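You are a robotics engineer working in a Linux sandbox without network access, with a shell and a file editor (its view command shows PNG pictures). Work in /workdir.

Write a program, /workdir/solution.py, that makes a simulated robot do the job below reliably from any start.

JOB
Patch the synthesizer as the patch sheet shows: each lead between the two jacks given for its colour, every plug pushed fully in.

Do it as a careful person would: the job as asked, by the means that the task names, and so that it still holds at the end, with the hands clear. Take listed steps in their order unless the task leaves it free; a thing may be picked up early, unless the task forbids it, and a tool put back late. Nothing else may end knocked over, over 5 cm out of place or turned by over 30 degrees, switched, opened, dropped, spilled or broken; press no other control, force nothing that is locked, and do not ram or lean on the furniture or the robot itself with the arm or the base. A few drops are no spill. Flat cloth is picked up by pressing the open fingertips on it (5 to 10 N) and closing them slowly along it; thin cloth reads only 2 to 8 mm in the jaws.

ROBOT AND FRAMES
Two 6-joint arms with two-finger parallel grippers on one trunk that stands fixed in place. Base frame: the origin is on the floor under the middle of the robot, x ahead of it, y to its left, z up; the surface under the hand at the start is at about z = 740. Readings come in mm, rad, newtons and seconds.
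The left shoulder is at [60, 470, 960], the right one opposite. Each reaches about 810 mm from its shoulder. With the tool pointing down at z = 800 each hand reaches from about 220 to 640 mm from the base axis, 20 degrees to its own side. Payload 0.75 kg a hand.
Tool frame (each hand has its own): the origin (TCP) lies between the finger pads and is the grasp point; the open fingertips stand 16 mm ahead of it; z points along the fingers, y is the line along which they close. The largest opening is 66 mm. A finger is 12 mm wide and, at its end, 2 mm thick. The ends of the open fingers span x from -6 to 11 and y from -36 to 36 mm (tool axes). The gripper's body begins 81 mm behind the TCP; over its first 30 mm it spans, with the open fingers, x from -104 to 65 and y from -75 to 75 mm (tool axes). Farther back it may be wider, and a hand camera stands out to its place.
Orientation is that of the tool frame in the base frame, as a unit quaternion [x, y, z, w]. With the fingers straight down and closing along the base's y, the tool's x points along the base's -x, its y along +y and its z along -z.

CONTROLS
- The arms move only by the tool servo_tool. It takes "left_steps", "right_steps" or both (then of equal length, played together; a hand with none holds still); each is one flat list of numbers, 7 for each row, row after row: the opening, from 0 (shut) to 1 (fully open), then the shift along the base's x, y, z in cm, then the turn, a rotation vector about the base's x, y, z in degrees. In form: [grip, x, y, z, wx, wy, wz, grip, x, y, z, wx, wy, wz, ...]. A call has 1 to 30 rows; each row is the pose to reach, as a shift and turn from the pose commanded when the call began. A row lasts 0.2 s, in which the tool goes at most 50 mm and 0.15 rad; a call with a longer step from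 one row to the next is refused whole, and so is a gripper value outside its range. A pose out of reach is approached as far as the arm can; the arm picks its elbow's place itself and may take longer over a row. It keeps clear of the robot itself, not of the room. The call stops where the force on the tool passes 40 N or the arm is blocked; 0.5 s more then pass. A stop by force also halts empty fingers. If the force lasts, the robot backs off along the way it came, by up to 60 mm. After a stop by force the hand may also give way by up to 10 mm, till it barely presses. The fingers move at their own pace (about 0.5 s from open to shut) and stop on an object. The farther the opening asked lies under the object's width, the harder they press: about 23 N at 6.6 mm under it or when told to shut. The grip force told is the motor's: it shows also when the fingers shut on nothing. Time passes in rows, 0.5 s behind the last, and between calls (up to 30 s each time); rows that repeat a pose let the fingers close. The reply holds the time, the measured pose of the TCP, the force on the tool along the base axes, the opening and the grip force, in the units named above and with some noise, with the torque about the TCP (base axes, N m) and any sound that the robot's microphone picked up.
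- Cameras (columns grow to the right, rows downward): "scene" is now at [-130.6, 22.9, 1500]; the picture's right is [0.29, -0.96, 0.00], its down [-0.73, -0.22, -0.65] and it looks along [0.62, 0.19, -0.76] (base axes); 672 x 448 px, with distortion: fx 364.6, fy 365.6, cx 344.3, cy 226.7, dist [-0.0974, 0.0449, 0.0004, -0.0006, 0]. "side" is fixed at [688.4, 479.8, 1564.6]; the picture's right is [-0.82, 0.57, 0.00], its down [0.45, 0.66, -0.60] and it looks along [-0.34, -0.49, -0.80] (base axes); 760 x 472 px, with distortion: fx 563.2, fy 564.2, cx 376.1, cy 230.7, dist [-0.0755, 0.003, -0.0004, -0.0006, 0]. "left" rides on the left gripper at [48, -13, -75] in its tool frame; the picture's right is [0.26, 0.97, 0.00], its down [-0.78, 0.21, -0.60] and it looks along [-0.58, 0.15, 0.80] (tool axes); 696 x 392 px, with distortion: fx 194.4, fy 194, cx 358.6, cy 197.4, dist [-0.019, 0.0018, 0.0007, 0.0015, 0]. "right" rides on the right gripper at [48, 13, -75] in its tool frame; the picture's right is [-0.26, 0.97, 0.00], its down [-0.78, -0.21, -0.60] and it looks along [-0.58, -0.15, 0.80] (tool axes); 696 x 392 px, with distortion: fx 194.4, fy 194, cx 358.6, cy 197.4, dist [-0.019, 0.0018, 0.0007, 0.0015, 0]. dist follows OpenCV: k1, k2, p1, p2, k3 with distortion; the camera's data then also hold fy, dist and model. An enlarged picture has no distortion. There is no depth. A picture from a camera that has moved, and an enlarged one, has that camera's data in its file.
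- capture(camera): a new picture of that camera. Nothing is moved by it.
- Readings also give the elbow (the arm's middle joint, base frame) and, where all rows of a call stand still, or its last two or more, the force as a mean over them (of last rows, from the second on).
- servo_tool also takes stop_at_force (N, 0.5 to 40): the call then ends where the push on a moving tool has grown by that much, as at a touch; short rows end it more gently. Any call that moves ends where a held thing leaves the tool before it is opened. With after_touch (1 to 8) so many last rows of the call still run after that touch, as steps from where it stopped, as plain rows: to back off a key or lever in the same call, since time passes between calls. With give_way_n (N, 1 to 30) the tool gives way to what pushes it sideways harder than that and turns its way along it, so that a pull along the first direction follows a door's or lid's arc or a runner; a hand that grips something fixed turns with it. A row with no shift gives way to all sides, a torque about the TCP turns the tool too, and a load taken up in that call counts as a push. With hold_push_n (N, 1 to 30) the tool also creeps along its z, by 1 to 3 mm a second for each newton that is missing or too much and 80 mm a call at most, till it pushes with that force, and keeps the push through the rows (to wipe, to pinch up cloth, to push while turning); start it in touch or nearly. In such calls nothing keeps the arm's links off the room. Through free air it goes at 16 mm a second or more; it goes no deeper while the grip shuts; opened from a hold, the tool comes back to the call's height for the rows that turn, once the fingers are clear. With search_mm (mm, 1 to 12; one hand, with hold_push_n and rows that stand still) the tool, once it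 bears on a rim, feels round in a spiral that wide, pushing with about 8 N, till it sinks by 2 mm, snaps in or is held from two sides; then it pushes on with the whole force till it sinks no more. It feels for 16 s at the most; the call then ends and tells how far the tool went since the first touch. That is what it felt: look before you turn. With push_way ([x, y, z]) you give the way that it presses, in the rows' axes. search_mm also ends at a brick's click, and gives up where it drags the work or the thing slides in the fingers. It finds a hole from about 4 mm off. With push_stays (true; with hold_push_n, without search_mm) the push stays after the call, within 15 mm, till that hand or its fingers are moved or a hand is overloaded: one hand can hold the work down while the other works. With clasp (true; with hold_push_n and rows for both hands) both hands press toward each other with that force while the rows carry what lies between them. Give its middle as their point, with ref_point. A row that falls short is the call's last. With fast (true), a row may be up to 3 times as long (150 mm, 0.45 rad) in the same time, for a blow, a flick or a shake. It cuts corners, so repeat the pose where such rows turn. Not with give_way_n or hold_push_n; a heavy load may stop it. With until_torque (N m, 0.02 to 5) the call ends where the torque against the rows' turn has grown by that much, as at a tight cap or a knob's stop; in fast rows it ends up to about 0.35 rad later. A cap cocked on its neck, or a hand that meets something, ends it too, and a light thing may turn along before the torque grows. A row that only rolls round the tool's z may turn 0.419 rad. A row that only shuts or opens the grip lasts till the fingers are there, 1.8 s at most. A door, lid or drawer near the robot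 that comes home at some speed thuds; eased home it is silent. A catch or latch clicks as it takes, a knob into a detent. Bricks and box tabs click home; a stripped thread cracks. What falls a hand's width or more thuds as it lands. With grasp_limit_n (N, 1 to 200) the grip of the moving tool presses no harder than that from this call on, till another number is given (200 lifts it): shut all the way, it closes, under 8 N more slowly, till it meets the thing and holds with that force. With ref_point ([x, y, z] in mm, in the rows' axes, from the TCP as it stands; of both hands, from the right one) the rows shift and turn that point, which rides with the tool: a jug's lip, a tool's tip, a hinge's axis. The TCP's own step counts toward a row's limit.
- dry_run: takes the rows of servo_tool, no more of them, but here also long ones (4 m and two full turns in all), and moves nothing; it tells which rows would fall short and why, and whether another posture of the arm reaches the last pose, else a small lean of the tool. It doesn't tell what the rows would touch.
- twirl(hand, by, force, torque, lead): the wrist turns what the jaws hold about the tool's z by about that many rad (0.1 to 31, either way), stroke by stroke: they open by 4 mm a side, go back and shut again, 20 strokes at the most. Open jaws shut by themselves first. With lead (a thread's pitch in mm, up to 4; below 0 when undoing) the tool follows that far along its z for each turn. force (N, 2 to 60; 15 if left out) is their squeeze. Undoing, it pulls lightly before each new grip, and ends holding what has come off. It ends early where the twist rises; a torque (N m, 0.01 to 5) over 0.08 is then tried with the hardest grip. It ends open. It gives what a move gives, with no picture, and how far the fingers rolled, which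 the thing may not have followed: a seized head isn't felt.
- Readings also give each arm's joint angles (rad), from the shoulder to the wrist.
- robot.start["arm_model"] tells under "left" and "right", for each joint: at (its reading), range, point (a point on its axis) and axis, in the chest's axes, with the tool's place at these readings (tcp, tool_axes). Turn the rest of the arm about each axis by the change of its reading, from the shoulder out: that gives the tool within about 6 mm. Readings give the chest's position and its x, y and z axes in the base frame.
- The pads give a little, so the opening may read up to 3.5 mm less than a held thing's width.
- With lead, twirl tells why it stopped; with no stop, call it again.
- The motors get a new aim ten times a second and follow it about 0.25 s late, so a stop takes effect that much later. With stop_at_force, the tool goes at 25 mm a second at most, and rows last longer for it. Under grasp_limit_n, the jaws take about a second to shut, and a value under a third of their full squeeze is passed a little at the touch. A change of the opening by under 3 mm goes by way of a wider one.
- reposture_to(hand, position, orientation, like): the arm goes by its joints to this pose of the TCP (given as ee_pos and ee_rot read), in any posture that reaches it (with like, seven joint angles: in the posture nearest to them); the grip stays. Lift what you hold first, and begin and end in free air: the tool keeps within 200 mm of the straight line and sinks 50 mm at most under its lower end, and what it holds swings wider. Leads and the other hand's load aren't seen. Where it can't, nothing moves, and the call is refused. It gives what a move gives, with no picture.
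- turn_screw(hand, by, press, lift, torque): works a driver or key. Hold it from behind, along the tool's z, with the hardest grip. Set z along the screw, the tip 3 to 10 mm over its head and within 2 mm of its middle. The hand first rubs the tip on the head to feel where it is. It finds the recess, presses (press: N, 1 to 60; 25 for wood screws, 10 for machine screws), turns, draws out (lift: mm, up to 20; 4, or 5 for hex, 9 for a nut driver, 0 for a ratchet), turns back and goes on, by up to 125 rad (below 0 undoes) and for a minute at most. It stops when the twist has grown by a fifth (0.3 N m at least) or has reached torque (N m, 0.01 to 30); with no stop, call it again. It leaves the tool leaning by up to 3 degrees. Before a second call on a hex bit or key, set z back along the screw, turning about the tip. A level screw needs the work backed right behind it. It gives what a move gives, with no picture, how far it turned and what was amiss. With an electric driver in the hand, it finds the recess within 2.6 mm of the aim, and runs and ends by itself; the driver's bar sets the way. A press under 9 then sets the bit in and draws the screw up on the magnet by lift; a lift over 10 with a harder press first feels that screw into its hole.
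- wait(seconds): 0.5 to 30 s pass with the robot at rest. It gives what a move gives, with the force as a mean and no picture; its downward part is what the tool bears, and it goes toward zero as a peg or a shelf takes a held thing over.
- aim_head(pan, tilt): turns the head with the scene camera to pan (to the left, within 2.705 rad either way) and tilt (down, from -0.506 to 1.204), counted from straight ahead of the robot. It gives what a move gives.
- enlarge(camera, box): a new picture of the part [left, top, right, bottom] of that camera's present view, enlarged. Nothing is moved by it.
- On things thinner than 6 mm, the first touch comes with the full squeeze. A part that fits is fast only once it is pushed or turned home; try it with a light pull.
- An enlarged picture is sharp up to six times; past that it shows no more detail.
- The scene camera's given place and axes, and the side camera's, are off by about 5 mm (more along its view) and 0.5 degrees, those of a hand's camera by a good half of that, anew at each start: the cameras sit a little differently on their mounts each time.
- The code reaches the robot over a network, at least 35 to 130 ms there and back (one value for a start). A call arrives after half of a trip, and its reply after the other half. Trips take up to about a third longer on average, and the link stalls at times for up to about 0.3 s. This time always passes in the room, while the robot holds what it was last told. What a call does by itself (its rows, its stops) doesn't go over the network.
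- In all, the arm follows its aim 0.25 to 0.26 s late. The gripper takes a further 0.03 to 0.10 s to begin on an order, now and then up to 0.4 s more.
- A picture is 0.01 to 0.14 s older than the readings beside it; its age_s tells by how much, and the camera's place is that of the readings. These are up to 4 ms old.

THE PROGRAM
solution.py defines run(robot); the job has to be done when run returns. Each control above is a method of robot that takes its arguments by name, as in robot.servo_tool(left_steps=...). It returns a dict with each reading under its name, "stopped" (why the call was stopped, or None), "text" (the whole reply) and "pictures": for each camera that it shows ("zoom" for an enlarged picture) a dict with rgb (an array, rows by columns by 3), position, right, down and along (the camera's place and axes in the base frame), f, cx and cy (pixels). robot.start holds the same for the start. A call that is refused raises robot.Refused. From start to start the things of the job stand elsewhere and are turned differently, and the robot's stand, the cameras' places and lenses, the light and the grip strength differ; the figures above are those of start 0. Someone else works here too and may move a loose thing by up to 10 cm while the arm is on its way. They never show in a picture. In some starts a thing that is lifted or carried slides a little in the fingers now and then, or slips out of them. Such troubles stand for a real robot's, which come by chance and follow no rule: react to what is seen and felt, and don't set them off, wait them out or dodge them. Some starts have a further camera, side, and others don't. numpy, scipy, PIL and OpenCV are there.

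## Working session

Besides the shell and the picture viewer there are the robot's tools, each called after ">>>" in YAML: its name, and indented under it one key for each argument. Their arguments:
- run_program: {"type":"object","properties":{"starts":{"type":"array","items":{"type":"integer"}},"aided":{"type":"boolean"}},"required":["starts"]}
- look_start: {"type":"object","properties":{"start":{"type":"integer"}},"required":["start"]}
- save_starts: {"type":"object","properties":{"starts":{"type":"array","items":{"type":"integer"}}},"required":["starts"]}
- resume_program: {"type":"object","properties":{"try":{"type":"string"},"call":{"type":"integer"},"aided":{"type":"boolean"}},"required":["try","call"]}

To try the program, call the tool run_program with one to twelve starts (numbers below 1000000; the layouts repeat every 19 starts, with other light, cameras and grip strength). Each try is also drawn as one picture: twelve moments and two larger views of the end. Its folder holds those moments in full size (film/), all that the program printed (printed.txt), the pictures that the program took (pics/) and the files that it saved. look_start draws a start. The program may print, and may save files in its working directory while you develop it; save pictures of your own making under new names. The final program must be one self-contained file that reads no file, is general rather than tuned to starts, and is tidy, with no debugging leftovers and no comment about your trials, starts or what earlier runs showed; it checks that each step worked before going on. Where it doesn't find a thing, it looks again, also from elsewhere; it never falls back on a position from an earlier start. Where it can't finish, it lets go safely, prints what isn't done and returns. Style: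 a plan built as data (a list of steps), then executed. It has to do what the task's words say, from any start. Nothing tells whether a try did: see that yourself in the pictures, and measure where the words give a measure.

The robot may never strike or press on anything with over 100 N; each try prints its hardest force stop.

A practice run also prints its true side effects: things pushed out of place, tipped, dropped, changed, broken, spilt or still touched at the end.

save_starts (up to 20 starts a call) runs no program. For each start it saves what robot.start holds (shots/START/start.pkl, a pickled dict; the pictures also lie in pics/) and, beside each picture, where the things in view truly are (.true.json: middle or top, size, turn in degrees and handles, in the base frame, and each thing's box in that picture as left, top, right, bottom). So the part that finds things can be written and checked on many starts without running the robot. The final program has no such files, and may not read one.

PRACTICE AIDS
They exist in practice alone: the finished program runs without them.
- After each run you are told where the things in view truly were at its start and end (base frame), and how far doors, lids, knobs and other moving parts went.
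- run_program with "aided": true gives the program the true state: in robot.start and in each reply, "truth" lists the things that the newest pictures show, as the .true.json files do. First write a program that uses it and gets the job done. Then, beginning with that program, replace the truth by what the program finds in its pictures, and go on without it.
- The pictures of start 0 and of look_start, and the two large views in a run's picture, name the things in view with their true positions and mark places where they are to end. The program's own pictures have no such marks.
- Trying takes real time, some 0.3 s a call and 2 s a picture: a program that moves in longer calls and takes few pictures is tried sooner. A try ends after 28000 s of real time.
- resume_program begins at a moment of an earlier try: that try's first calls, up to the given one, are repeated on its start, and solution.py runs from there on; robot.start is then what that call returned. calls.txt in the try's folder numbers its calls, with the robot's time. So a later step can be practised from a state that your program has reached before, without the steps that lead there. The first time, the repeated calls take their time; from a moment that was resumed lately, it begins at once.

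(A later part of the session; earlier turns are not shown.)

```bash
cd /workdir; ls; ls runs; wc -l src/*.py dev/*.py; cat build.sh; cat src/00_head.py src/10_geometry.py
```

```text
build.sh
dev
mont.py
pics
runs
shots
solution.py
src
start0
v
002_start0
003_start0
004_start0
006_start0
007_start0
008_start0
008_start1
008_start2
   33 src/00_head.py
  140 src/10_geometry.py
   36 src/20_colour.py
   48 src/25_fingers.py
  136 src/30_plug.py
  131 src/40_panel.py
   68 src/45_arm.py
   98 src/50_hand.py
   54 dev/base0.py
   27 dev/col.py
   14 dev/e1.py
   21 dev/e2.py
   68 dev/e3.py
   14 dev/e4.py
   51 dev/fm.py
  704 dev/lib.py
   23 dev/log.py
   24 dev/m1.py
   14 dev/m2.py
   18 dev/t1.py
   19 dev/t2.py
   24 dev/t3.py
   16 dev/u.py
 1781 total
#!/bin/bash
cd /workdir
python3 - "$@" <<'P'
import sys,glob
parts=[open(f).read().rstrip('\n') for f in sorted(glob.glob('src/*.py'))]
open('dev/lib.py','w').write('\n\n\n'.join(parts)+'\n')
if sys.argv[1:]!=['lib']:
    parts+=[open(f).read().rstrip('\n') for f in sys.argv[1:]]
    open('solution.py','w').write('\n\n\n'.join(parts)+'\n')
P
"""Patches the synthesizer as its patch sheet shows. Lengths are in mm."""

import cv2
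import numpy as np
from scipy import ndimage
from scipy.spatial import cKDTree
from scipy.spatial.transform import Rotation

PIXEL_MIDDLE = 0.5
TABLE_Z = 740.0
HUES = {"red": 2, "yellow": 48, "green": 133, "blue": 222, "purple": 271}

# A plug, along its axis from the shoulder that meets the panel.
PIN, BODY, TAIL = 14.0, 26.0, 10.0
BODY_RADIUS, TAIL_RADII, CABLE_RADIUS = 5.5, (4.5, 2.8), 1.9
PLUG_HALF = 5.1

# The panel, seen from the front: x to the right, y to the back, from its middle.
PANEL_HEIGHT = 52.0
PANEL_HALF = np.array([168.0, 60.0])
MODULES = [("CLOCK", "RUN", "RESET"), ("LFO", "RATE", "SYNC"), ("OSC", "PITCH", "WIDTH"),
           ("ENV", "GATE", "HOLD"), ("FILTER", "IN", "CUTOFF"), ("AMP", "IN", "LEVEL")]
MODULE_X = 56.0 * (np.arange(6) - 2.5)
JACKS = {f"{module} {name}": np.array([x + dx, y, 0.0])
         for (module, first, second), x in zip(MODULES, MODULE_X)
         for name, dx, y in ((first, -14, 4), (second, 14, 4), ("OUT", 0, -34))}
KNOB_Y = 46.0

# Outline edges of one finger in the tool's axes, y counted from its gripping face.
FINGER_EDGES = np.array([[[7.4, 2.45, 16], [15.0, 17.5, -20]],
                         [[-21.1, 5.5, -40], [-1.95, 0.4, 16]],
                         [[-1.95, 0.4, 16], [7.4, 0.4, 16]]])
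FULL_OPENING = 66.0
# ---------------------------------------------------------------- geometry

UP = np.array([0.0, 0.0, 1.0])


def unit(v):
    v = np.asarray(v, float)
    return v / np.maximum(np.linalg.norm(v, axis=-1, keepdims=True), 1e-12)


def heading(angle):
    return np.array([np.cos(angle), np.sin(angle), 0.0])


def rotation(rotvec):
    return cv2.Rodrigues(np.asarray(rotvec, float))[0]


def rotvec(matrix):
    return cv2.Rodrigues(matrix)[0].ravel()


def axes(z, x):
    """Right-handed axes with the given z and an x as near to the given one as can be."""
    z = unit(z)
    x = unit(np.asarray(x, float) - z * np.dot(x, z))
    return np.column_stack([x, np.cross(z, x), z])


def angle_between(a, b):
    return np.degrees(np.arccos(np.clip(unit(a) @ unit(b), -1, 1)))


class Pose:
    """A rigid transform: pose @ pose chains them, pose(points) maps points."""

    def __init__(self, R=None, t=(0, 0, 0)):
        self.R = np.eye(3) if R is None else np.asarray(R, float)
        self.t = np.asarray(t, float)

    def __matmul__(self, other):
        return Pose(self.R @ other.R, self.R @ other.t + self.t)

    def __call__(self, points):
        return np.asarray(points, float) @ self.R.T + self.t

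    def inv(self):
        return Pose(self.R.T, -self.R.T @ self.t)

    def shifted(self, by):
        return Pose(self.R, self.t + by)

    def nudged(self, step):
        """Shifted (mm) and turned (degrees) in its own axes."""
        return self @ Pose(rotation(np.radians(step[3:6])), step[:3])

    def toward(self, other, share):
        turn = rotation(share * rotvec(other.R @ self.R.T))
        return Pose(turn @ self.R, self.t + share * (other.t - self.t))


class View:
    """A picture with its lens and the camera's pose as the robot reads it."""

    def __init__(self, picture):
        self.rgb = np.ascontiguousarray(picture["rgb"][..., :3], np.uint8)
        self.size = np.array(self.rgb.shape[1::-1])
        self.focal = np.array([picture["f"], picture.get("fy", picture["f"])], float)
        self.centre = np.array([picture["cx"], picture["cy"]], float) - PIXEL_MIDDLE
        self.dist = np.array(picture.get("dist", np.zeros(5)), float)
        self.pose = Pose(axes(picture["along"], picture["right"]), picture["position"])
        self.grey = cv2.cvtColor(self.rgb, cv2.COLOR_RGB2GRAY).astype(np.float32)

    def pixels(self, points):
        """Pixels of points given in the camera's axes."""
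        points = np.asarray(points, float)
        depth = np.maximum(points[..., 2], 1e-3)
        x, y = points[..., 0] / depth, points[..., 1] / depth
        if self.dist.any():
            k1, k2, p1, p2 = self.dist[:4]
            r2 = np.minimum(x * x + y * y, 9.0)
            gain = 1 + k1 * r2 + k2 * r2 * r2
            x, y = (x * gain + 2 * p1 * x * y + p2 * (r2 + 2 * x * x),
                    y * gain + p1 * (r2 + 2 * y * y) + 2 * p2 * x * y)
        return np.stack([x, y], -1) * self.focal + self.centre

    def project(self, points):
        return self.pixels(self.pose.inv()(points))

    def rays(self, pixels):
        """Directions of pixels in the camera's axes, with a depth of one."""
        xy = (np.reshape(pixels, (-1, 2)) - self.centre) / self.focal
        if self.dist.any():
            xy = cv2.undistortPoints(xy[:, None], np.eye(3), self.dist)[:, 0]
        return np.column_stack([xy, np.ones(len(xy))])

    def on_level(self, pixels, z):
        rays = self.rays(pixels) @ self.pose.R.T
        return self.pose.t + rays * ((z - self.pose.t[2]) / rays[:, 2])[:, None]

    def inside(self, pixels, margin=0):
        return ((pixels >= margin) & (pixels <= self.size - 1 - margin)).all(-1)


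def sample(image, pixels):
    """Image values at fractional pixels (an array of n x 2 or rows x columns x 2)."""
    grid = np.clip(pixels, -1e4, 1e4).astype(np.float32)
    flat = grid.ndim == 2
    values = cv2.remap(image, grid[None] if flat else grid, None, cv2.INTER_LINEAR,
                       borderMode=cv2.BORDER_REPLICATE)
    return values[0] if flat else values


def peak_offset(before, at, after):
    return 0.5 * (before - after) / np.minimum(before - 2 * at + after, -1e-9)


def find_edges(image, pixels, normals, reach):
    """Along each normal, where the image falls most steeply: (offsets, steepness)."""
    steps = np.arange(-reach - 1.5, reach + 1.6, 0.5)
    profile = sample(image, pixels[:, None] + normals[:, None] * steps[:, None])
    fall = -ndimage.gaussian_filter1d(profile, 1.6, axis=1, order=1, mode="nearest") * 2
    favour = np.exp(-0.5 * (steps / (1.2 * reach)) ** 2)
    best = np.clip((fall * favour).argmax(1), 1, len(steps) - 2)
    row = np.arange(len(pixels))
    fine = peak_offset(fall[row, best - 1], fall[row, best], fall[row, best + 1])
    return steps[best] + 0.5 * np.clip(fine, -1, 1), fall[row, best]


def robust_fit(misses, start, spread, noise, rounds=5):
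    """Parameters that make misses(parameters) small, outliers aside; each is held near 0 by its spread."""
    x = np.array(start, float)
    prior = np.diag(1 / np.square(np.asarray(spread, float)))
    for _ in range(rounds):
        r = misses(x)
        J = np.column_stack([(misses(x + step) - r) / 0.01 for step in 0.01 * np.eye(len(x))])
        weight = 1 / (1 + (r / (2 * noise)) ** 2) ** 1.5 / noise ** 2
        normal = J.T @ (J * weight[:, None]) + prior
        x = x - np.linalg.solve(normal, J.T @ (weight * r) + prior @ x)
    return x, np.linalg.inv(normal)
```

```bash
cd /workdir; cat src/20_colour.py src/25_fingers.py src/30_plug.py
```

```text
# ---------------------------------------------------------------- colours

def white_balanced(rgb):
    """The picture with the cast of its commonest near-grey taken out."""
    pixels = rgb[::4, ::4].reshape(-1, 3).astype(np.float32) + 1
    pixels = pixels[(pixels.max(1) < 250) & (pixels.mean(1) > 55)]
    casts = np.log(pixels[:, [0, 2]] / pixels[:, [1]])
    cast = np.array([0.05, -0.08])
    likely = np.exp(-((casts - cast) ** 2).sum(1) / 0.045)
    for width in (0.15, 0.1, 0.07, 0.05):
        weight = likely * np.exp(-((casts - cast) ** 2).sum(1) / (2 * width ** 2))
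        cast = (weight @ casts + 1e-6 * cast) / (weight.sum() + 1e-6)
    return (rgb / np.exp([cast[0], 0, cast[1]])).astype(np.float32)


class Colours:
    """Where a picture shows the colours of the leads."""

    def __init__(self, rgb):
        hsv = cv2.cvtColor(cv2.GaussianBlur(white_balanced(rgb), (0, 0), 0.6), cv2.COLOR_RGB2HSV)
        self.hue, self.saturation, self.value = cv2.split(hsv)
        self.chroma = self.saturation * self.value

    def hue_gap(self, colour):
        return np.abs((self.hue - HUES[colour] + 180) % 360 - 180)

    def strength(self, colour):
        width = 14 if colour in ("red", "yellow") else 24
        return (self.chroma * np.exp(-(self.hue_gap(colour) / width) ** 4)).astype(np.float32)

    def mask(self, colour):
        width, least = (10, 0.48) if colour in ("red", "yellow") else (22, 0.33)
        return (self.hue_gap(colour) < width) & (self.saturation > least) & (self.chroma > 16)

    def any_lead(self):
        return np.any([self.mask(colour) for colour in HUES], axis=0)
# ---------------------------------------------------------------- the fingers in their own camera

def finger_outline(opening):
    """Points on the outline of both fingers, and the way the outline runs there."""
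    points, ways = [], []
    for side in (1, -1):
        for (a, b), count in zip(FINGER_EDGES, (30, 30, 6)):
            along = a + (b - a) * np.linspace(0, 1, count + 4)[2:-2, None]
            points.append((along + [0, opening / 2, 0]) * [1, side, 1])
            ways.append(np.tile(unit(b - a) * [side, 1, side], (count, 1)))
    return np.vstack(points), np.vstack(ways)


def fit_mount(view, mount):
    """The camera's true place on the hand, from the outline of the fully open fingers: (pose, share seen)."""
    points, ways = finger_outline(FULL_OPENING)
    darkness = -np.log(np.clip(cv2.GaussianBlur(view.grey, (0, 0), 0.7), 25, 110))

    def outline(x):
        return view.pixels(mount.nudged(x).inv()(points))

    way = unit(view.pixels(mount.inv()(points + 0.1 * ways)) - outline(np.zeros(6)))
    normals = np.column_stack([way[:, 1], -way[:, 0]])
    tries = []
    for start in np.vstack([np.zeros(6), 3 * np.eye(6)[:3], -3 * np.eye(6)[:3]]):
        x = start
        for reach in (14, 10, 6, 3, 2):
            edges = outline(x) + normals * find_edges(darkness, outline(x), normals, reach)[0][:, None]
            x = robust_fit(lambda y: ((outline(y) - edges) * normals).sum(1), x,
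                           [3, 3, 4, 0.3, 0.3, 0.3], reach / 6, 3)[0]
        offsets, steepness = find_edges(darkness, outline(x), normals, 3)
        tries.append((mount.nudged(x), np.mean((np.abs(offsets) < 0.7) & (steepness > 0.05))))
    return max(tries, key=lambda found: found[1])


def finger_mask(view, mount, opening, margin=1.0):
    """The pixels that the fingers may cover."""
    mask = np.zeros(view.grey.shape, np.uint8)
    hull = np.array([[7.4, 0.3, 16], [7.4, 2.5, 16], [-2, 0.3, 16], [-2, 2.5, 16], [15, 17.5, -20],
                     [17, 4.6, -30], [17, 21.7, -30], [-21.1, 5.5, -40], [-21.1, 25, -40]])
    root = np.array([[x, y, z] for x, z in ((17, -30), (26, -44), (27, -55), (-26, -55), (-21.1, -40))
                     for y in (6.5, 26.0)])
    for side in (1, -1):
        for part in (hull, root):
            corners = view.pixels(mount.inv()((part + [0, opening / 2, 0]) * [1, side, 1]))
            cv2.fillConvexPoly(mask, cv2.convexHull(np.round(corners).astype(np.int32)), 1)
    size = 2 * int(margin * view.focal[0] / 100) + 1
    return cv2.dilate(mask, np.ones((size, size), np.uint8)) > 0
# ---------------------------------------------------------------- plugs

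class Plug:
    """A plug's shoulder and the way its pin points."""

    def __init__(self, shoulder, way, misfit=0.0):
        self.shoulder, self.way, self.misfit = np.asarray(shoulder, float), unit(way), misfit

    def at(self, along):
        return self.shoulder + np.multiply.outer(along, self.way)

    @property
    def tip(self):
        return self.at(PIN)

    @property
    def middle(self):
        return self.at(-BODY / 2)

    def moved(self, pose):
        return Plug(pose(self.shoulder), pose.R @ self.way, self.misfit)


def rings(corners, *radii_and_heights):
    angles = (np.arange(corners) + 0.5) * 2 * np.pi / corners
    return np.array([[r * np.cos(a), r * np.sin(a), z] for r, z in radii_and_heights for a in angles])


# Body, tail and the start of the cable, from the middle of the body.
PLUG_PARTS = [rings(8, (BODY_RADIUS, BODY / 2), (BODY_RADIUS, -BODY / 2)),
              rings(12, (TAIL_RADII[0], 2 - BODY / 2), (TAIL_RADII[0], -BODY / 2), (TAIL_RADII[1], -BODY / 2 - TAIL)),
              rings(12, (CABLE_RADIUS, -BODY / 2), (CABLE_RADIUS, -BODY / 2 - TAIL - 12))]


def outline_distance(view, frame, pixels):
    """How far pixels lie outside the outline of a plug at frame (in the camera's axes)."""
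    distances = []
    for part in PLUG_PARTS:
        corners = view.pixels(frame(part))
        hull = corners[cv2.convexHull(corners.astype(np.float32), returnPoints=False)[:, 0]]
        way = unit(np.roll(hull, -1, 0) - hull)
        normals = np.column_stack([way[:, 1], -way[:, 0]])
        distances.append((normals @ pixels.T - (hull * normals).sum(1)[:, None]).max(0))
    return np.min(distances, axis=0)


def coverage(colours, colour):
    """The share of each pixel that has this colour."""
    strength = colours.strength(colour)
    near = cv2.dilate(colours.mask(colour).astype(np.uint8), np.ones((5, 5), np.uint8))
    window = cv2.getStructuringElement(cv2.MORPH_ELLIPSE, (7, 7))
    high, low = cv2.dilate(strength, window), cv2.erode(strength, window)
    usual = np.median(strength[colours.mask(colour)]) if near.any() else 100.0
    low = np.minimum(low, 0.25 * usual)
    return (near * np.clip((strength - low) / (np.maximum(high, 0.55 * usual) - low), 0, 1)).astype(np.float32)


def fit_plug(view, cover, guess, normal, spread, hidden=None):
    """Fits the plug's outline to cover, all in the camera's axes.

    spread tells how sure the guess is: along normal, sideways and lengthwise (mm), then in its
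    turn about normal and its tilt toward it (degrees). The misfit is the outline's mean error in mm.
    """
    start = Pose(axes(guess.way, normal), guess.middle)
    scale = view.focal[0] / max(start.t[2], 40.0)
    usable = np.ones(cover.shape, bool) if hidden is None else ~hidden

    def band(x, width):
        frame = start.nudged(x)
        ends = view.pixels(frame([[0, 0, BODY / 2], [0, 0, -BODY / 2 - TAIL - 2.5]]))
        low = np.clip(ends.min(0) - 8 * scale - width, 0, view.size - 1).astype(int)
        high = np.clip(ends.max(0) + 8 * scale + width, 0, view.size - 1).astype(int)
        stride = max(1, int(width / 3))
        pixels = np.mgrid[low[0]:high[0] + 1:stride, low[1]:high[1] + 1:stride].reshape(2, -1).T
        pixels = pixels[(pixels - ends[1]) @ (ends[0] - ends[1]) >= 0]
        pixels = pixels[np.abs(outline_distance(view, frame, pixels)) < width]
        return pixels[usable[pixels[:, 1], pixels[:, 0]]], stride

    def settle(x, blur, roll, rounds):
        pixels, stride = band(x, 3 * blur)
        if len(pixels) * stride ** 2 < 25 * scale * 6 * blur:
            return x, np.inf
        seen = (cv2.GaussianBlur(cover, (0, 0), np.sqrt(blur ** 2 - 1)) if blur > 1.2 else cover)
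        seen = seen[pixels[:, 1], pixels[:, 0]]

        def misses(y):
            return 0.5 - 0.5 * np.tanh(0.85 * (outline_distance(view, start.nudged(y), pixels) - y[6]) / blur) - seen

        x = robust_fit(misses, x, [*spread, roll, 0.1], 0.25, rounds)[0]
        return x, np.sqrt(np.mean(misses(x) ** 2)) * 4.6 * blur / scale

    x = np.zeros(7)
    for blur in (2.0, 1.0, 0.4):
        x, misfit = settle(x, max(1.1, blur * scale), 0.01, 3)
    if scale > 3 and misfit < 1.5:
        tries = [settle(x + [0, 0, 0, 0, 0, roll, 0], 1.1, 30, 3) for roll in (-15, 0, 15)]
        x, misfit = settle(min(tries, key=lambda found: found[1])[0], 1.1, 30, 3)
    frame = start.nudged(x)
    plug = Plug(frame([0, 0, BODY / 2]), frame.R[:, 2], misfit)
    plug.frame, plug.x = frame, x #DEV
    return plug


def thick_parts(mask, scale):
    """The middle, lengthwise way and length (px) of each part of mask that is thicker than a cable."""
    depth = cv2.distanceTransform(mask.astype(np.uint8), cv2.DIST_L2, 5)
    labels, count = ndimage.label(depth > 3.6 * scale, np.ones((3, 3)))
    parts = []
    for label, box in enumerate(ndimage.find_objects(labels), 1):
        pixels = np.argwhere(labels[box] == label)[:, ::-1] + [box[1].start, box[0].start]
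        if not 12 * scale ** 2 < len(pixels) < 500 * scale ** 2:
            continue
        middle = pixels.mean(0)
        way = np.linalg.svd(pixels - middle, full_matrices=False)[2][0]
        parts.append((middle, way, np.ptp(pixels @ way)))
    return parts


def lying_plugs(view, colours, colour, slack, hidden=None, level=TABLE_Z):
    """The plugs of a colour that lie flat at a level, in the base frame, the best fit first.

    slack is how far the camera's height (mm) and tilt (degrees) may be off.
    """
    z = level + PLUG_HALF
    to_camera = view.pose.inv()
    scale = view.focal[0] / to_camera(view.on_level(view.size / 2, z))[0, 2]
    cover = coverage(colours, colour)
    plugs = []
    for middle, way, length in thick_parts(colours.mask(colour), scale):
        a, b = view.on_level([middle - way, middle + way], z)
        guesses = [Plug((a + b) / 2 + unit(w) * (BODY / 2 + 2), w).moved(to_camera) for w in (b - a, a - b)]
        fits = [fit_plug(view, cover, guess, to_camera.R @ UP, [slack[0], 8, 8, 20, slack[1]], hidden)
                for guess in guesses]
        plugs.append(min(fits, key=lambda plug: plug.misfit).moved(view.pose))
        plugs[-1].fits = fits #DEV
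    return sorted(plugs, key=lambda plug: plug.misfit)
```

```bash
cd /workdir; cat src/40_panel.py src/45_arm.py src/50_hand.py
```

```text
# ---------------------------------------------------------------- the synthesizer's panel

PRINT_SCALE = 4.0


def panel_grid(scale, half=PANEL_HALF):
    """Points of the panel, one for each pixel of a picture of it."""
    x, y = np.meshgrid(*[(np.arange(round(2 * h * scale)) + 0.5) / scale - h for h in half])
    return np.stack([x, y, 0 * x], -1)


def drawn_panel(scale, half=PANEL_HALF):
    """The panel's main marks, without its lettering."""
    x, y, _ = np.moveaxis(panel_grid(scale, half), -1, 0)
    picture = np.full(x.shape, 185, np.float32)
    for middle in MODULE_X:
        picture[(np.abs(x - middle) < 13) & (np.abs(y + 40) < 16)] = 48
        picture[np.abs(x - middle - 28) < 0.5] = 60
    for jack in JACKS.values():
        gap = np.hypot(x - jack[0], y - jack[1])
        picture[gap < 5.3] = 125
        picture[gap < 2.2] = 20
    picture[(np.abs(x) > PANEL_HALF[0]) | (y < -PANEL_HALF[1])] = 40
    picture[y > PANEL_HALF[1]] = 100
    return picture


def spot_panel(view):
    """The panel's rough pose in a picture of the table: (pose, likeness)."""
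    scale, half = 0.5, PANEL_HALF + 10
    pattern = cv2.resize(drawn_panel(2.0, half), None, fx=0.25, fy=0.25, interpolation=cv2.INTER_AREA)
    pattern = cv2.GaussianBlur(pattern, (0, 0), 1.0)
    area = panel_grid(scale, (520, 340))
    middle = view.on_level(view.size / 2, TABLE_Z + PANEL_HEIGHT)[0]
    best = (None, -1.0)
    for yaw in np.radians(np.arange(-150, -29, 1.5)):
        pose = Pose(rotation(yaw * UP), middle)
        flat = cv2.GaussianBlur(sample(view.grey, view.project(pose(area))), (0, 0), 0.8)
        _, likeness, _, (column, row) = cv2.minMaxLoc(cv2.matchTemplate(flat, pattern, cv2.TM_CCOEFF_NORMED))
        if likeness > best[1]:
            best = (Pose(pose.R, pose(area[row, column] + [*(half - 0.5 / scale), 0])), likeness)
    return best


def panel_matches(view, camera, picture, reach, size, hidden):
    """Points of the panel's picture and the pixels where the view shows them; camera is in the panel's axes."""
    width, height = view.size
    lens = np.array([[view.focal[0], 0, view.centre[0]], [0, view.focal[1], view.centre[1]], [0, 0, 1]])
    to_camera = camera.inv()
    to_pixels = lens @ np.column_stack([to_camera.R[:, :2], to_camera.t])
    step = 1 / PRINT_SCALE
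    from_print = np.array([[step, 0, step / 2 - PANEL_HALF[0]], [0, step, step / 2 - PANEL_HALF[1]], [0, 0, 1]])
    tripled = np.array([[3, 0, 1], [0, 3, 1], [0, 0, 1.0]])
    expected = cv2.warpPerspective(picture, tripled @ to_pixels @ from_print, (3 * width, 3 * height),
                                   borderMode=cv2.BORDER_REPLICATE)
    blur = max(0.7, reach / 16)
    expected = cv2.GaussianBlur(cv2.resize(expected, (width, height), interpolation=cv2.INTER_AREA), (0, 0), blur)
    seen = cv2.GaussianBlur(view.grey, (0, 0), blur)

    columns, rows = np.meshgrid(np.arange(width), np.arange(height))
    on_panel = np.stack([columns, rows, np.ones_like(rows)], -1) @ np.linalg.inv(to_pixels).T
    x, y = np.moveaxis(on_panel[..., :2] / np.maximum(on_panel[..., 2:], 1e-9), -1, 0)
    usable = (np.abs(x) < PANEL_HALF[0] - 2) & (y > 1 - PANEL_HALF[1]) & (y < KNOB_Y - 10)
    if hidden is not None:
        usable &= ~hidden
    roomy = cv2.blur(usable.astype(np.float32), (2 * size + 1,) * 2) > 0.7
    roomy[:size + 2] = roomy[-size - 2:] = roomy[:, :size + 2] = roomy[:, -size - 2:] = False
    corners = cv2.goodFeaturesToTrack(expected, 160, 0.02, size * 0.9, mask=roomy.astype(np.uint8), blockSize=size)

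    points, pixels = [], []
    for c, r in [] if corners is None else corners[:, 0].astype(int):
        patch = np.s_[r - size:r + size + 1, c - size:c + size + 1]
        left, top = max(c - size - reach, 0), max(r - size - reach, 0)
        around = seen[top:r + size + reach + 1, left:c + size + reach + 1]
        mask = None if usable[patch].all() else usable[patch].astype(np.float32)
        likeness = np.nan_to_num(cv2.matchTemplate(around, expected[patch], cv2.TM_CCOEFF_NORMED, mask=mask),
                                 posinf=0, neginf=0)
        _, best, _, (i, j) = cv2.minMaxLoc(likeness)
        if 0.65 < best < 1.01 and 0 < i < likeness.shape[1] - 1 and 0 < j < likeness.shape[0] - 1:
            points.append([x[r, c], y[r, c], 0])
            pixels.append([left + size + i + peak_offset(*likeness[j, i - 1:i + 2]),
                           top + size + j + peak_offset(*likeness[j - 1:j + 2, i])])
    return np.array(points), np.array(pixels)


def track_panel(view, carrier, mount, picture, spread, reaches, hidden=None):
    """Refines the pose, in the panel's axes, of what carries the camera: (pose, marks that agree).

    The view must be free of distortion.
    """
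    x, agree = np.zeros(6), 0
    for reach in reaches:
        points, pixels = panel_matches(view, carrier.nudged(x) @ mount, picture, reach,
                                       20 if reach > 12 else 12, hidden)
        if len(points) < 6:
            return carrier, 0

        def misses(y):
            return (view.pixels((carrier.nudged(y) @ mount).inv()(points)) - pixels).ravel()

        def gaps(y):
            return np.linalg.norm(misses(y).reshape(-1, 2), axis=1)

        if reach > 12:
            x = consensus(misses, x, spread)
        for noise in (reach / 8, max(0.4, reach / 24)):
            x = robust_fit(misses, x, spread, min(noise, 3), 3)[0]
        agree = int((gaps(x) < 1.2).sum())
    track_panel.debug = points, pixels, gaps(x) #DEV
    return carrier.nudged(x), agree


def consensus(misses, start, spread):
    """The parameters, each set fitted to three matches, that most of the matches agree with."""
    r = misses(start).reshape(-1, 2)
    J = np.stack([(misses(start + step).reshape(-1, 2) - r) / 0.01 for step in 0.01 * np.eye(len(start))], -1)
    prior = np.diag(4 / np.square(spread))
    best = (-1.0, start)
    for picks in np.random.default_rng(0).integers(len(r), size=(150, 3)):
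        A = J[picks].reshape(6, -1)
        x = start - np.linalg.solve(A.T @ A + prior, A.T @ r[picks].ravel() + prior @ start)
        x = x - np.linalg.solve(A.T @ A + prior, A.T @ misses(x).reshape(-1, 2)[picks].ravel() + prior @ x)
        support = np.exp(-(misses(x).reshape(-1, 2) ** 2).sum(1) / 32).sum() - 0.2 * np.sum((x / spread) ** 2)
        best = max(best, (support, x), key=lambda found: found[0])
    return best[1]


def level_panel(view, camera):
    """The panel's pose in the base frame, given a fixed camera's pose in the panel's axes."""
    pose = view.pose @ camera.inv()
    return Pose(axes(UP, pose.R[:, 0]), view.on_level(view.project(pose.t), TABLE_Z + PANEL_HEIGHT)[0])
# ---------------------------------------------------------------- arm kinematics

class Chain:
    """The six moving joints of an arm."""

    def __init__(self, start, name):
        model = {key: np.array(value, float) for key, value in start["arm_model"][name].items()}
        chest = Pose(np.transpose(start["chest axes"]), start["chest position"])
        self.moving = np.flatnonzero(np.abs(model["axis"]).sum(1) > 0.5)
        self.rest, self.range = model["at"][self.moving], model["range"][self.moving]
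        self.points = chest(model["point"][self.moving])
        self.axes = unit(model["axis"][self.moving]) @ chest.R.T
        self.tool = chest @ Pose(axes(model["tool_axes"][2], model["tool_axes"][0]), model["tcp"])

    def forward(self, joints):
        """The tool's pose, and a point on each joint's axis with that axis."""
        R, t = np.eye(3), np.zeros(3)
        points, turned = np.empty((6, 3)), np.empty((6, 3))
        for i, angle in enumerate(joints - self.rest):
            points[i], turned[i] = R @ self.points[i] + t, R @ self.axes[i]
            R = R @ rotation(self.axes[i] * angle)
            t = points[i] - R @ self.points[i]
        return Pose(R, t) @ self.tool, points, turned

    def pose(self, joints):
        return self.forward(joints)[0]

    def miss(self, joints, target):
        """What the tool lacks to a target, a radian counted as 200 mm, and how each joint changes that."""
        pose, points, turned = self.forward(joints)
        miss = np.r_[target.t - pose.t, 200 * rotvec(target.R @ pose.R.T)]
        return miss, np.hstack([np.cross(turned, pose.t - points), 200 * turned]).T

    def solve(self, target, near):
        """The joint angles near the given ones that reach a pose, or None."""
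        joints = np.array(near, float)
        for _ in range(40):
            miss, J = self.miss(joints, target)
            if np.abs(miss).max() < 0.02:
                return joints
            step = np.linalg.solve(J.T @ J + (2 + 0.02 * miss @ miss) * np.eye(6), J.T @ miss)
            joints += step / max(1.0, np.abs(step).max() / 0.5)
        return None

    def room(self, joints):
        """How far the joints are from their nearest limit."""
        return np.minimum(joints - self.range[:, 0], self.range[:, 1] - joints).min()


class Friction:
    """How far each joint's command has to lead it: a bias, and a band more in the way it goes. Learnt while moving."""

    def __init__(self):
        self.terms = np.column_stack([np.zeros(6), [0.004, 0.016, 0.008, 0.003, 0.003, 0.003]])
        self.doubt = np.array([np.diag([0.01, 0.5 * band]) ** 2 for band in self.terms[:, 1]])

    def lead(self, ways):
        return self.terms[:, 0] + self.terms[:, 1] * ways

    def learn(self, leads, ways, sliding, travel):
        for i in range(6):
            self.doubt[i] += np.diag([0.01 * travel + 0.0003, 0.2 * self.terms[i, 1] * travel + 0.0001]) ** 2
            if sliding[i]:
                row = np.array([1.0, ways[i]])
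                gain = self.doubt[i] @ row / (row @ self.doubt[i] @ row + 0.001 ** 2)
                self.terms[i] += gain * (leads[i] - row @ self.terms[i])
                self.doubt[i] -= np.outer(gain, row @ self.doubt[i])
        self.terms[:, 1] = np.clip(self.terms[:, 1], 0.0005, 0.06)
# ---------------------------------------------------------------- the hands

def enlarged(robot, camera, size, middle, zoom):
    """A new picture round a pixel of a camera's view."""
    extent = np.round(size / zoom)
    corner = np.clip(np.round(np.ravel(middle) - extent / 2), 0, size - extent)
    reply = robot.enlarge(camera=camera, box=[int(n) for n in (*corner, *(corner + extent))])
    return View(reply["pictures"]["zoom"])


def rows_through(targets, pace, turn=0.12):
    """Poses along straight lines through the targets, without the first, at most pace mm and turn rad apart."""
    poses = []
    for a, b in zip(targets, targets[1:]):
        count = int(max(np.linalg.norm(b.t - a.t) / pace, np.linalg.norm(rotvec(b.R @ a.R.T)) / turn)) + 1
        poses += [a.toward(b, (i + 1) / count) for i in range(count)]
    return poses


class Hand:
    """One arm with its gripper and camera. Its poses are those that the motors read."""

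    def __init__(self, robot, name):
        self.robot, self.name = robot, name
        self.side = 1 if name == "left" else -1
        self.chain, self.friction = Chain(robot.start, name), Friction()
        self.take(robot.start)
        self.command, self.ways = self.pose, np.zeros(6)
        self.lens = View(robot.start["pictures"][name])
        self.read_mount = self.pose.inv() @ self.lens.pose
        self.mount, self.mount_seen = fit_mount(self.lens, self.read_mount)
        self.grip = FULL_OPENING

    def take(self, reply):
        """Takes in a reply's readings; the finer reading of the tool's place sharpens the joint angles."""
        self.reply = reply
        coarse = self.reading("joint angles")[self.chain.moving]
        read = Pose(Rotation.from_quat(self.reading("ee_rot")).as_matrix(), self.reading("ee_pos"))
        miss, J = self.chain.miss(coarse, read)
        self.joints = coarse + np.linalg.solve(J.T @ J + 100 ** 2 * np.eye(6), J.T @ miss)
        self.pose = self.chain.pose(self.joints)
        self.opening = float(self.reading("grip_width"))

    def reading(self, what):
        return np.array(self.reply[f"{self.name}_{what}"], float)

    def send(self, commands, **options):
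        """Commands poses, one to a row. Returns why the arm stopped, or None."""
        commands = rows_through([self.command, *commands], 48, 0.145)
        calls = -(-len(commands) // 30)
        for part in np.array_split(np.arange(len(commands)), calls):
            rows = [[self.grip / FULL_OPENING, *(commands[i].t - self.command.t) / 10,
                     *np.degrees(rotvec(commands[i].R @ self.command.R.T))] for i in part]
            self.take(self.robot.servo_tool(**{f"{self.name}_steps": np.ravel(rows).tolist()}, **options))
            self.command = self.pose if self.reply["stopped"] else commands[part[-1]]
            if self.reply["stopped"]:
                return self.reply["stopped"]
        return None

    def follow(self, path, grip=None, free=True, **options):
        """Goes through joint angles, leading each joint by its friction. Returns why it stopped, or None."""
        self.grip = self.grip if grip is None else grip
        start, ways, run = self.joints, np.zeros(6), np.zeros(6)
        aims = []
        for before, joints in zip([start, *path], path):
            step = joints - before
            run = np.where(step * run > 0, run + step, step)
            ways = np.clip(ways + step / 0.0004, -1, 1)
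            aims.append(joints + self.friction.lead(ways))
        aims += [aims[-1], aims[-1], path[-1] + self.friction.lead(0.3 * ways)]
        stopped = self.send([self.chain.pose(aim) for aim in aims], **options)
        self.debug = (start, path[-1], aims[-2], self.joints, self.friction.terms.copy()) #DEV
        if free and not stopped:
            sliding = (np.abs(ways) == 1) & ((run + self.joints - path[-1]) * ways > 0.0008) | (np.abs(run) > 0.002)
            self.friction.learn(aims[-2] - self.joints, ways, sliding, min(1.0, np.abs(self.joints - start).max()))
        return stopped

    def line(self, targets, pace, start=None):
        """Joint angles along straight lines through the targets, or None if the arm can't follow them."""
        path = [self.joints if start is None else start]
        for pose in rows_through([self.chain.pose(path[0]), *targets], pace):
            joints = self.chain.solve(pose, path[-1])
            if joints is None or self.chain.room(joints) < 0:
                return None
            path.append(joints)
        return path[1:]

    def move(self, *targets, grip=None, pace=30.0, **options):
        path = self.line(targets, pace)
        return "out of reach" if path is None else self.follow(path, grip, **options)

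    def set_grip(self, grip, rows=3):
        self.grip = grip
        return self.send([self.command] * rows)

    def look(self, point, zoom):
        """An enlarged picture round a point given in the tool's axes."""
        return enlarged(self.robot, self.name, self.lens.size, self.lens.pixels(self.mount.inv()(point)), zoom)
```

```bash
cd /workdir; cat dev/log.py dev/e3.py dev/e4.py dev/u.py mont.py
```

```text
import pickle
np.set_printoptions(precision=2,suppress=True,linewidth=200)
_out=open('out.txt','w')
def P(*a): print(*a,file=_out,flush=True)
class Logged:
    def __init__(s,r): s.r=r; s.start=r.start; s.n=0; s.log=[]; s.truth=None
    def __getattr__(s,name):
        f=getattr(s.r,name)
        if name=='Refused': return f
        def g(**k):
            s.n+=1; r=f(**k)
            for c,p in r['pictures'].items():
                cv2.imwrite(f'c{s.n:03d}.jpg',p['rgb'][...,::-1],[cv2.IMWRITE_JPEG_QUALITY,90])
            if r.get('truth'): s.truth=r['truth']
            s.log.append((s.n,name,k,{a:b for a,b in r.items() if a!='pictures'}))
            extra=[l for l in r['text'].split('\n') if not l.startswith(('left_','right_','time','chest','head','left joints','right joints','taken')) and 'times; it has' not in l]
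            if extra: P('   ',s.n,name,extra)
            return r
        return g
    def save(s): pickle.dump(s.log,open('log.pkl','wb'))
    def true(s,c): return [(t['centre'],t['yaw'],t['tilt']) for t in s.truth or [] if t['name']==c+' plug']
def show(h,tag=''):
    P(h.robot.n,tag,'t',h.reply['time'],h.pose.t,'F',h.reading('force'),'g',h.opening,h.reading('grip_force'))
TILT=np.radians(35)
WAY=np.array([np.cos(TILT),0,np.sin(TILT)]); TUP=np.array([np.sin(TILT),0,-np.cos(TILT)])
G=np.array([-2,0,16.])+5.1*TUP
class X:
  def __init__(s,robot):
    s.robot=robot; s.H={n:Hand(robot,n) for n in ('left','right')}
    for h in s.H.values(): s.park(h)
    robot.aim_head(pan=0,tilt=0.9); s.head=View(robot.capture(camera='scene')['pictures']['scene'])
    v=s.scene([420,0,750],1.9); pose,l=spot_panel(v); s.wide=v
    v=s.scene(pose.t,4); mount=pose.inv()@v.pose
    c,n=track_panel(v,Pose(),mount,drawn_panel(PRINT_SCALE),np.array([5,5,8,.5,.5,2]),(12,4,3))
    cam=c@mount; s.panel=level_panel(v,cam)
    s.pic=cv2.remap(v.grey,v.pixels(cam.inv()(panel_grid(PRINT_SCALE))).astype(np.float32),None,cv2.INTER_CUBIC)
  def park(s,h): h.move(Pose(axes(-UP,[-1,0,0]),[300,420*h.side,1000]),grip=30)
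  def scene(s,p,z): return enlarged(s.robot,'scene',s.head.size,s.head.project(p),z)
  def see(s,h,colour,guess,zoom,spread):
    v=h.look(guess.middle,zoom); C=Colours(v.rgb); m=h.mount.inv()
    p=fit_plug(v,coverage(C,colour),guess.moved(m),m.R@TUP,spread,finger_mask(v,h.mount,h.opening,0.4)); q=p.moved(h.mount)
    P(s.robot.n,' plug in tool',q.at(-15)-G,'phi',np.degrees(np.arctan2(q.way[0],q.way[2])).round(1),'y',np.degrees(q.way[1]).round(1),'misfit',round(p.misfit,2),p.x[5:],s.robot.true(colour)); return q,v
  def pick(s,h,colour,plug):
    def grasp(plug,up):
        w=unit(plug.way*[1,1,0]); R=axes(w*np.sin(TILT)-UP*np.cos(TILT),w); return Pose(R,plug.at(-15)+up*UP-R@G)
    h.move(grasp(plug,120),grasp(plug,40),grip=36); show(h,'hover')
    v=h.look(G,2); ps=lying_plugs(v,Colours(v.rgb),colour,(10,5),finger_mask(v,h.mount,h.opening))
    p=min(ps,key=lambda p:np.linalg.norm(p.middle-plug.middle)).moved(h.pose@h.mount@v.pose.inv()); P(p.at(-11),p.way,p.misfit)
    h.move(grasp(p,14),grip=26,pace=10); show(h,'low')
    for up in (14,4,-1):
        p=s.see(h,colour,p.moved(h.pose.inv()),3,[4,4,4,5,5])[0].moved(h.pose); P(p.at(-11),p.way)
        T=grasp(p,up); h.move(T,pace=4); show(h,'down'); P('  miss',h.pose.t-T.t)
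    p=s.see(h,colour,p.moved(h.pose.inv()),3,[4,4,4,5,5])[0].moved(h.pose); P(p.at(-11),p.way)
    s.scene(p.middle,6)
    h.move(h.pose,grip=0,rest=2); show(h,'closed')
    q=Plug(G+15*WAY,WAY)
    q=s.see(h,colour,q,3,[4,4,4,5,8])[0]
    h.move(h.pose.shifted([0,0,50]),pace=10); show(h,'lifted')
    q=s.see(h,colour,q,3,[4,4,4,5,8])[0]; s.scene(h.pose.t,6)
    return q
  def over(s,h,q,jack,az,up):
    f=heading(np.radians(90+az)); R=axes(-UP,f)@axes(q.way,[0,0,1]).T
    return Pose(R,JACKS[jack]+up*UP-R@q.tip)
  def locate(s,h,colour,q,first=False):
    v=h.look(q.at(5),2); C=Colours(v.rgb); fm=finger_mask(v,h.mount,h.opening,0.4)
    hid=cv2.dilate((C.any_lead()|fm).astype(np.uint8),np.ones((5,5),np.uint8))>0
    T,n=track_panel(v,s.link.inv()@h.pose,h.mount,s.pic,np.array([8,8,8,4,4,4.]),(64,20,6,3) if first else (20,6,3),hid)
    m=h.mount.inv(); p=fit_plug(v,coverage(C,colour),q.moved(m),m.R@TUP,[2,2,2,3,5],fm).moved(h.mount)
    if n>10: s.link=h.pose@T.inv()
    P(s.robot.n,' loc',n,'tip',T(q.tip),'now',T(p.tip),np.degrees(T.R@p.way)[:2],'phi',np.degrees(np.arctan2(p.way[0],p.way[2])).round(1),p.at(-15)-G,round(p.misfit,2),s.robot.true(colour))
    return T
  def insert(s,h,colour,q,jack,az):
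    s.link=s.panel
    T=s.link@s.over(h,q,jack,az,25)
    h.move(h.pose.shifted([0,0,50]),T.shifted([-40,0,20]),T,pace=20); show(h,'over')
    s.locate(h,colour,q,True)
    for up in (8,4,4,4,0,-4,-8,-12,-16,-18):
        T=s.link@s.over(h,q,jack,az,up); h.move(T,pace=4); show(h,f'up {up}'); P('  miss',h.pose.t-T.t)
        s.locate(h,colour,q)
    h.look(q.shoulder,5)
    h.move(h.pose,grip=22,rest=2); s.locate(h,colour,q)
    h.move(h.pose@Pose(None,[0,0,-40]),pace=10); h.look(G,2); h.move(h.pose.shifted([-60,0,80])); s.park(h)
    s.wide=s.scene([420,0,750],1.9); P(s.robot.true(colour)); s.scene(s.panel.t,3.5)
def run(robot):
    robot=Logged(robot)
    try:
        s=X(robot); h=s.H['left']
        ps=[p for p in lying_plugs(s.wide,Colours(s.wide.rgb),'red',(.3,1)) if p.misfit<1]
        q=s.pick(h,'red',min(ps,key=lambda p:p.middle[0]))
        s.insert(h,'red',q,'OSC OUT',-15)
    finally: robot.save()
def run(robot):
    robot=Logged(robot); D=[]; rng=np.random.default_rng(1)
    H=[Hand(robot,'left'),Hand(robot,'right')]
    def park(h): h.move(Pose(axes(-UP,[-1,0,0]),[300,420*h.side,1000]))
    park(H[1])
    for h in H:
        for T0 in (Pose(axes([0.82,0,-0.57],-UP),[480,50*h.side,870]),Pose(axes([0,0.57*h.side,-0.82],UP),[330,150*h.side,830])):
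            P(h.name,h.move(T0,grip=0),h.pose.t-T0.t); D.append(h.debug)
            E=[]
            for d in [np.array([0,0,-20])]+[np.array([0,0,-20])+rng.normal(size=3)*s for s in (4,4,2,2,1,1,1,1,.5,.5,.5)]:
                T=T0.shifted(d); h.move(T,pace=5); D.append(h.debug); E.append(h.pose.t-T.t)
            P(np.array(E).T); P(h.friction.terms.T*1000)
        park(h)
    pickle.dump(D,open('D.pkl','wb')); robot.save()
import json,cv2,numpy as np,glob,pickle,sys
sys.path.insert(0,'/workdir'); sys.path.insert(0,'/workdir/dev')
from mont import mont
np.set_printoptions(precision=2,suppress=True,linewidth=160)
def load(f):
    f=f.replace('.png','').replace('.json','')
    p=json.load(open(f+'.json'))
    for k in ('position','right','down','along','dist'):
        if k in p: p[k]=np.array(p[k],float)
    p['rgb']=cv2.imread(f+'.png')[...,::-1].copy(); return p
def save(f,rgb): cv2.imwrite('/workdir/v/'+f+'.png',np.ascontiguousarray(rgb[...,::-1]) if rgb.ndim==3 else rgb)
def draw_plug(im,view,frame,col=(255,255,255),k=1):
    import lib
    for part in lib.PLUG_PARTS[:2]:
        c=cv2.convexHull(((view.pixels(frame(part))+0.5)*k-0.5).astype(np.float32))
        cv2.polylines(im,[np.round(c*16).astype(np.int32)],True,col,1,cv2.LINE_AA,4)
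#!/usr/bin/env python3
import sys,cv2,numpy as np
def mont(out,files,cols=2,scale=1.0,label=True):
    ims=[cv2.imread(f) if isinstance(f,str) else f for f in files]
    ims=[cv2.resize(i,None,fx=scale,fy=scale,interpolation=cv2.INTER_AREA if scale<1 else cv2.INTER_CUBIC) for i in ims]
    h=max(i.shape[0] for i in ims); w=max(i.shape[1] for i in ims)
    rows=(len(ims)+cols-1)//cols
    M=np.zeros((rows*h,cols*w,3),np.uint8)
    for k,i in enumerate(ims):
        if label and isinstance(files[k],str): cv2.putText(i,files[k].split('/')[-1][:-4],(3,14),0,0.5,(0,255,255),1)
        M[k//cols*h:k//cols*h+i.shape[0],k%cols*w:k%cols*w+i.shape[1]]=i
    cv2.imwrite(out,M)
if __name__=='__main__':
    mont(sys.argv[1],sys.argv[4:],int(sys.argv[2]),float(sys.argv[3]))
```

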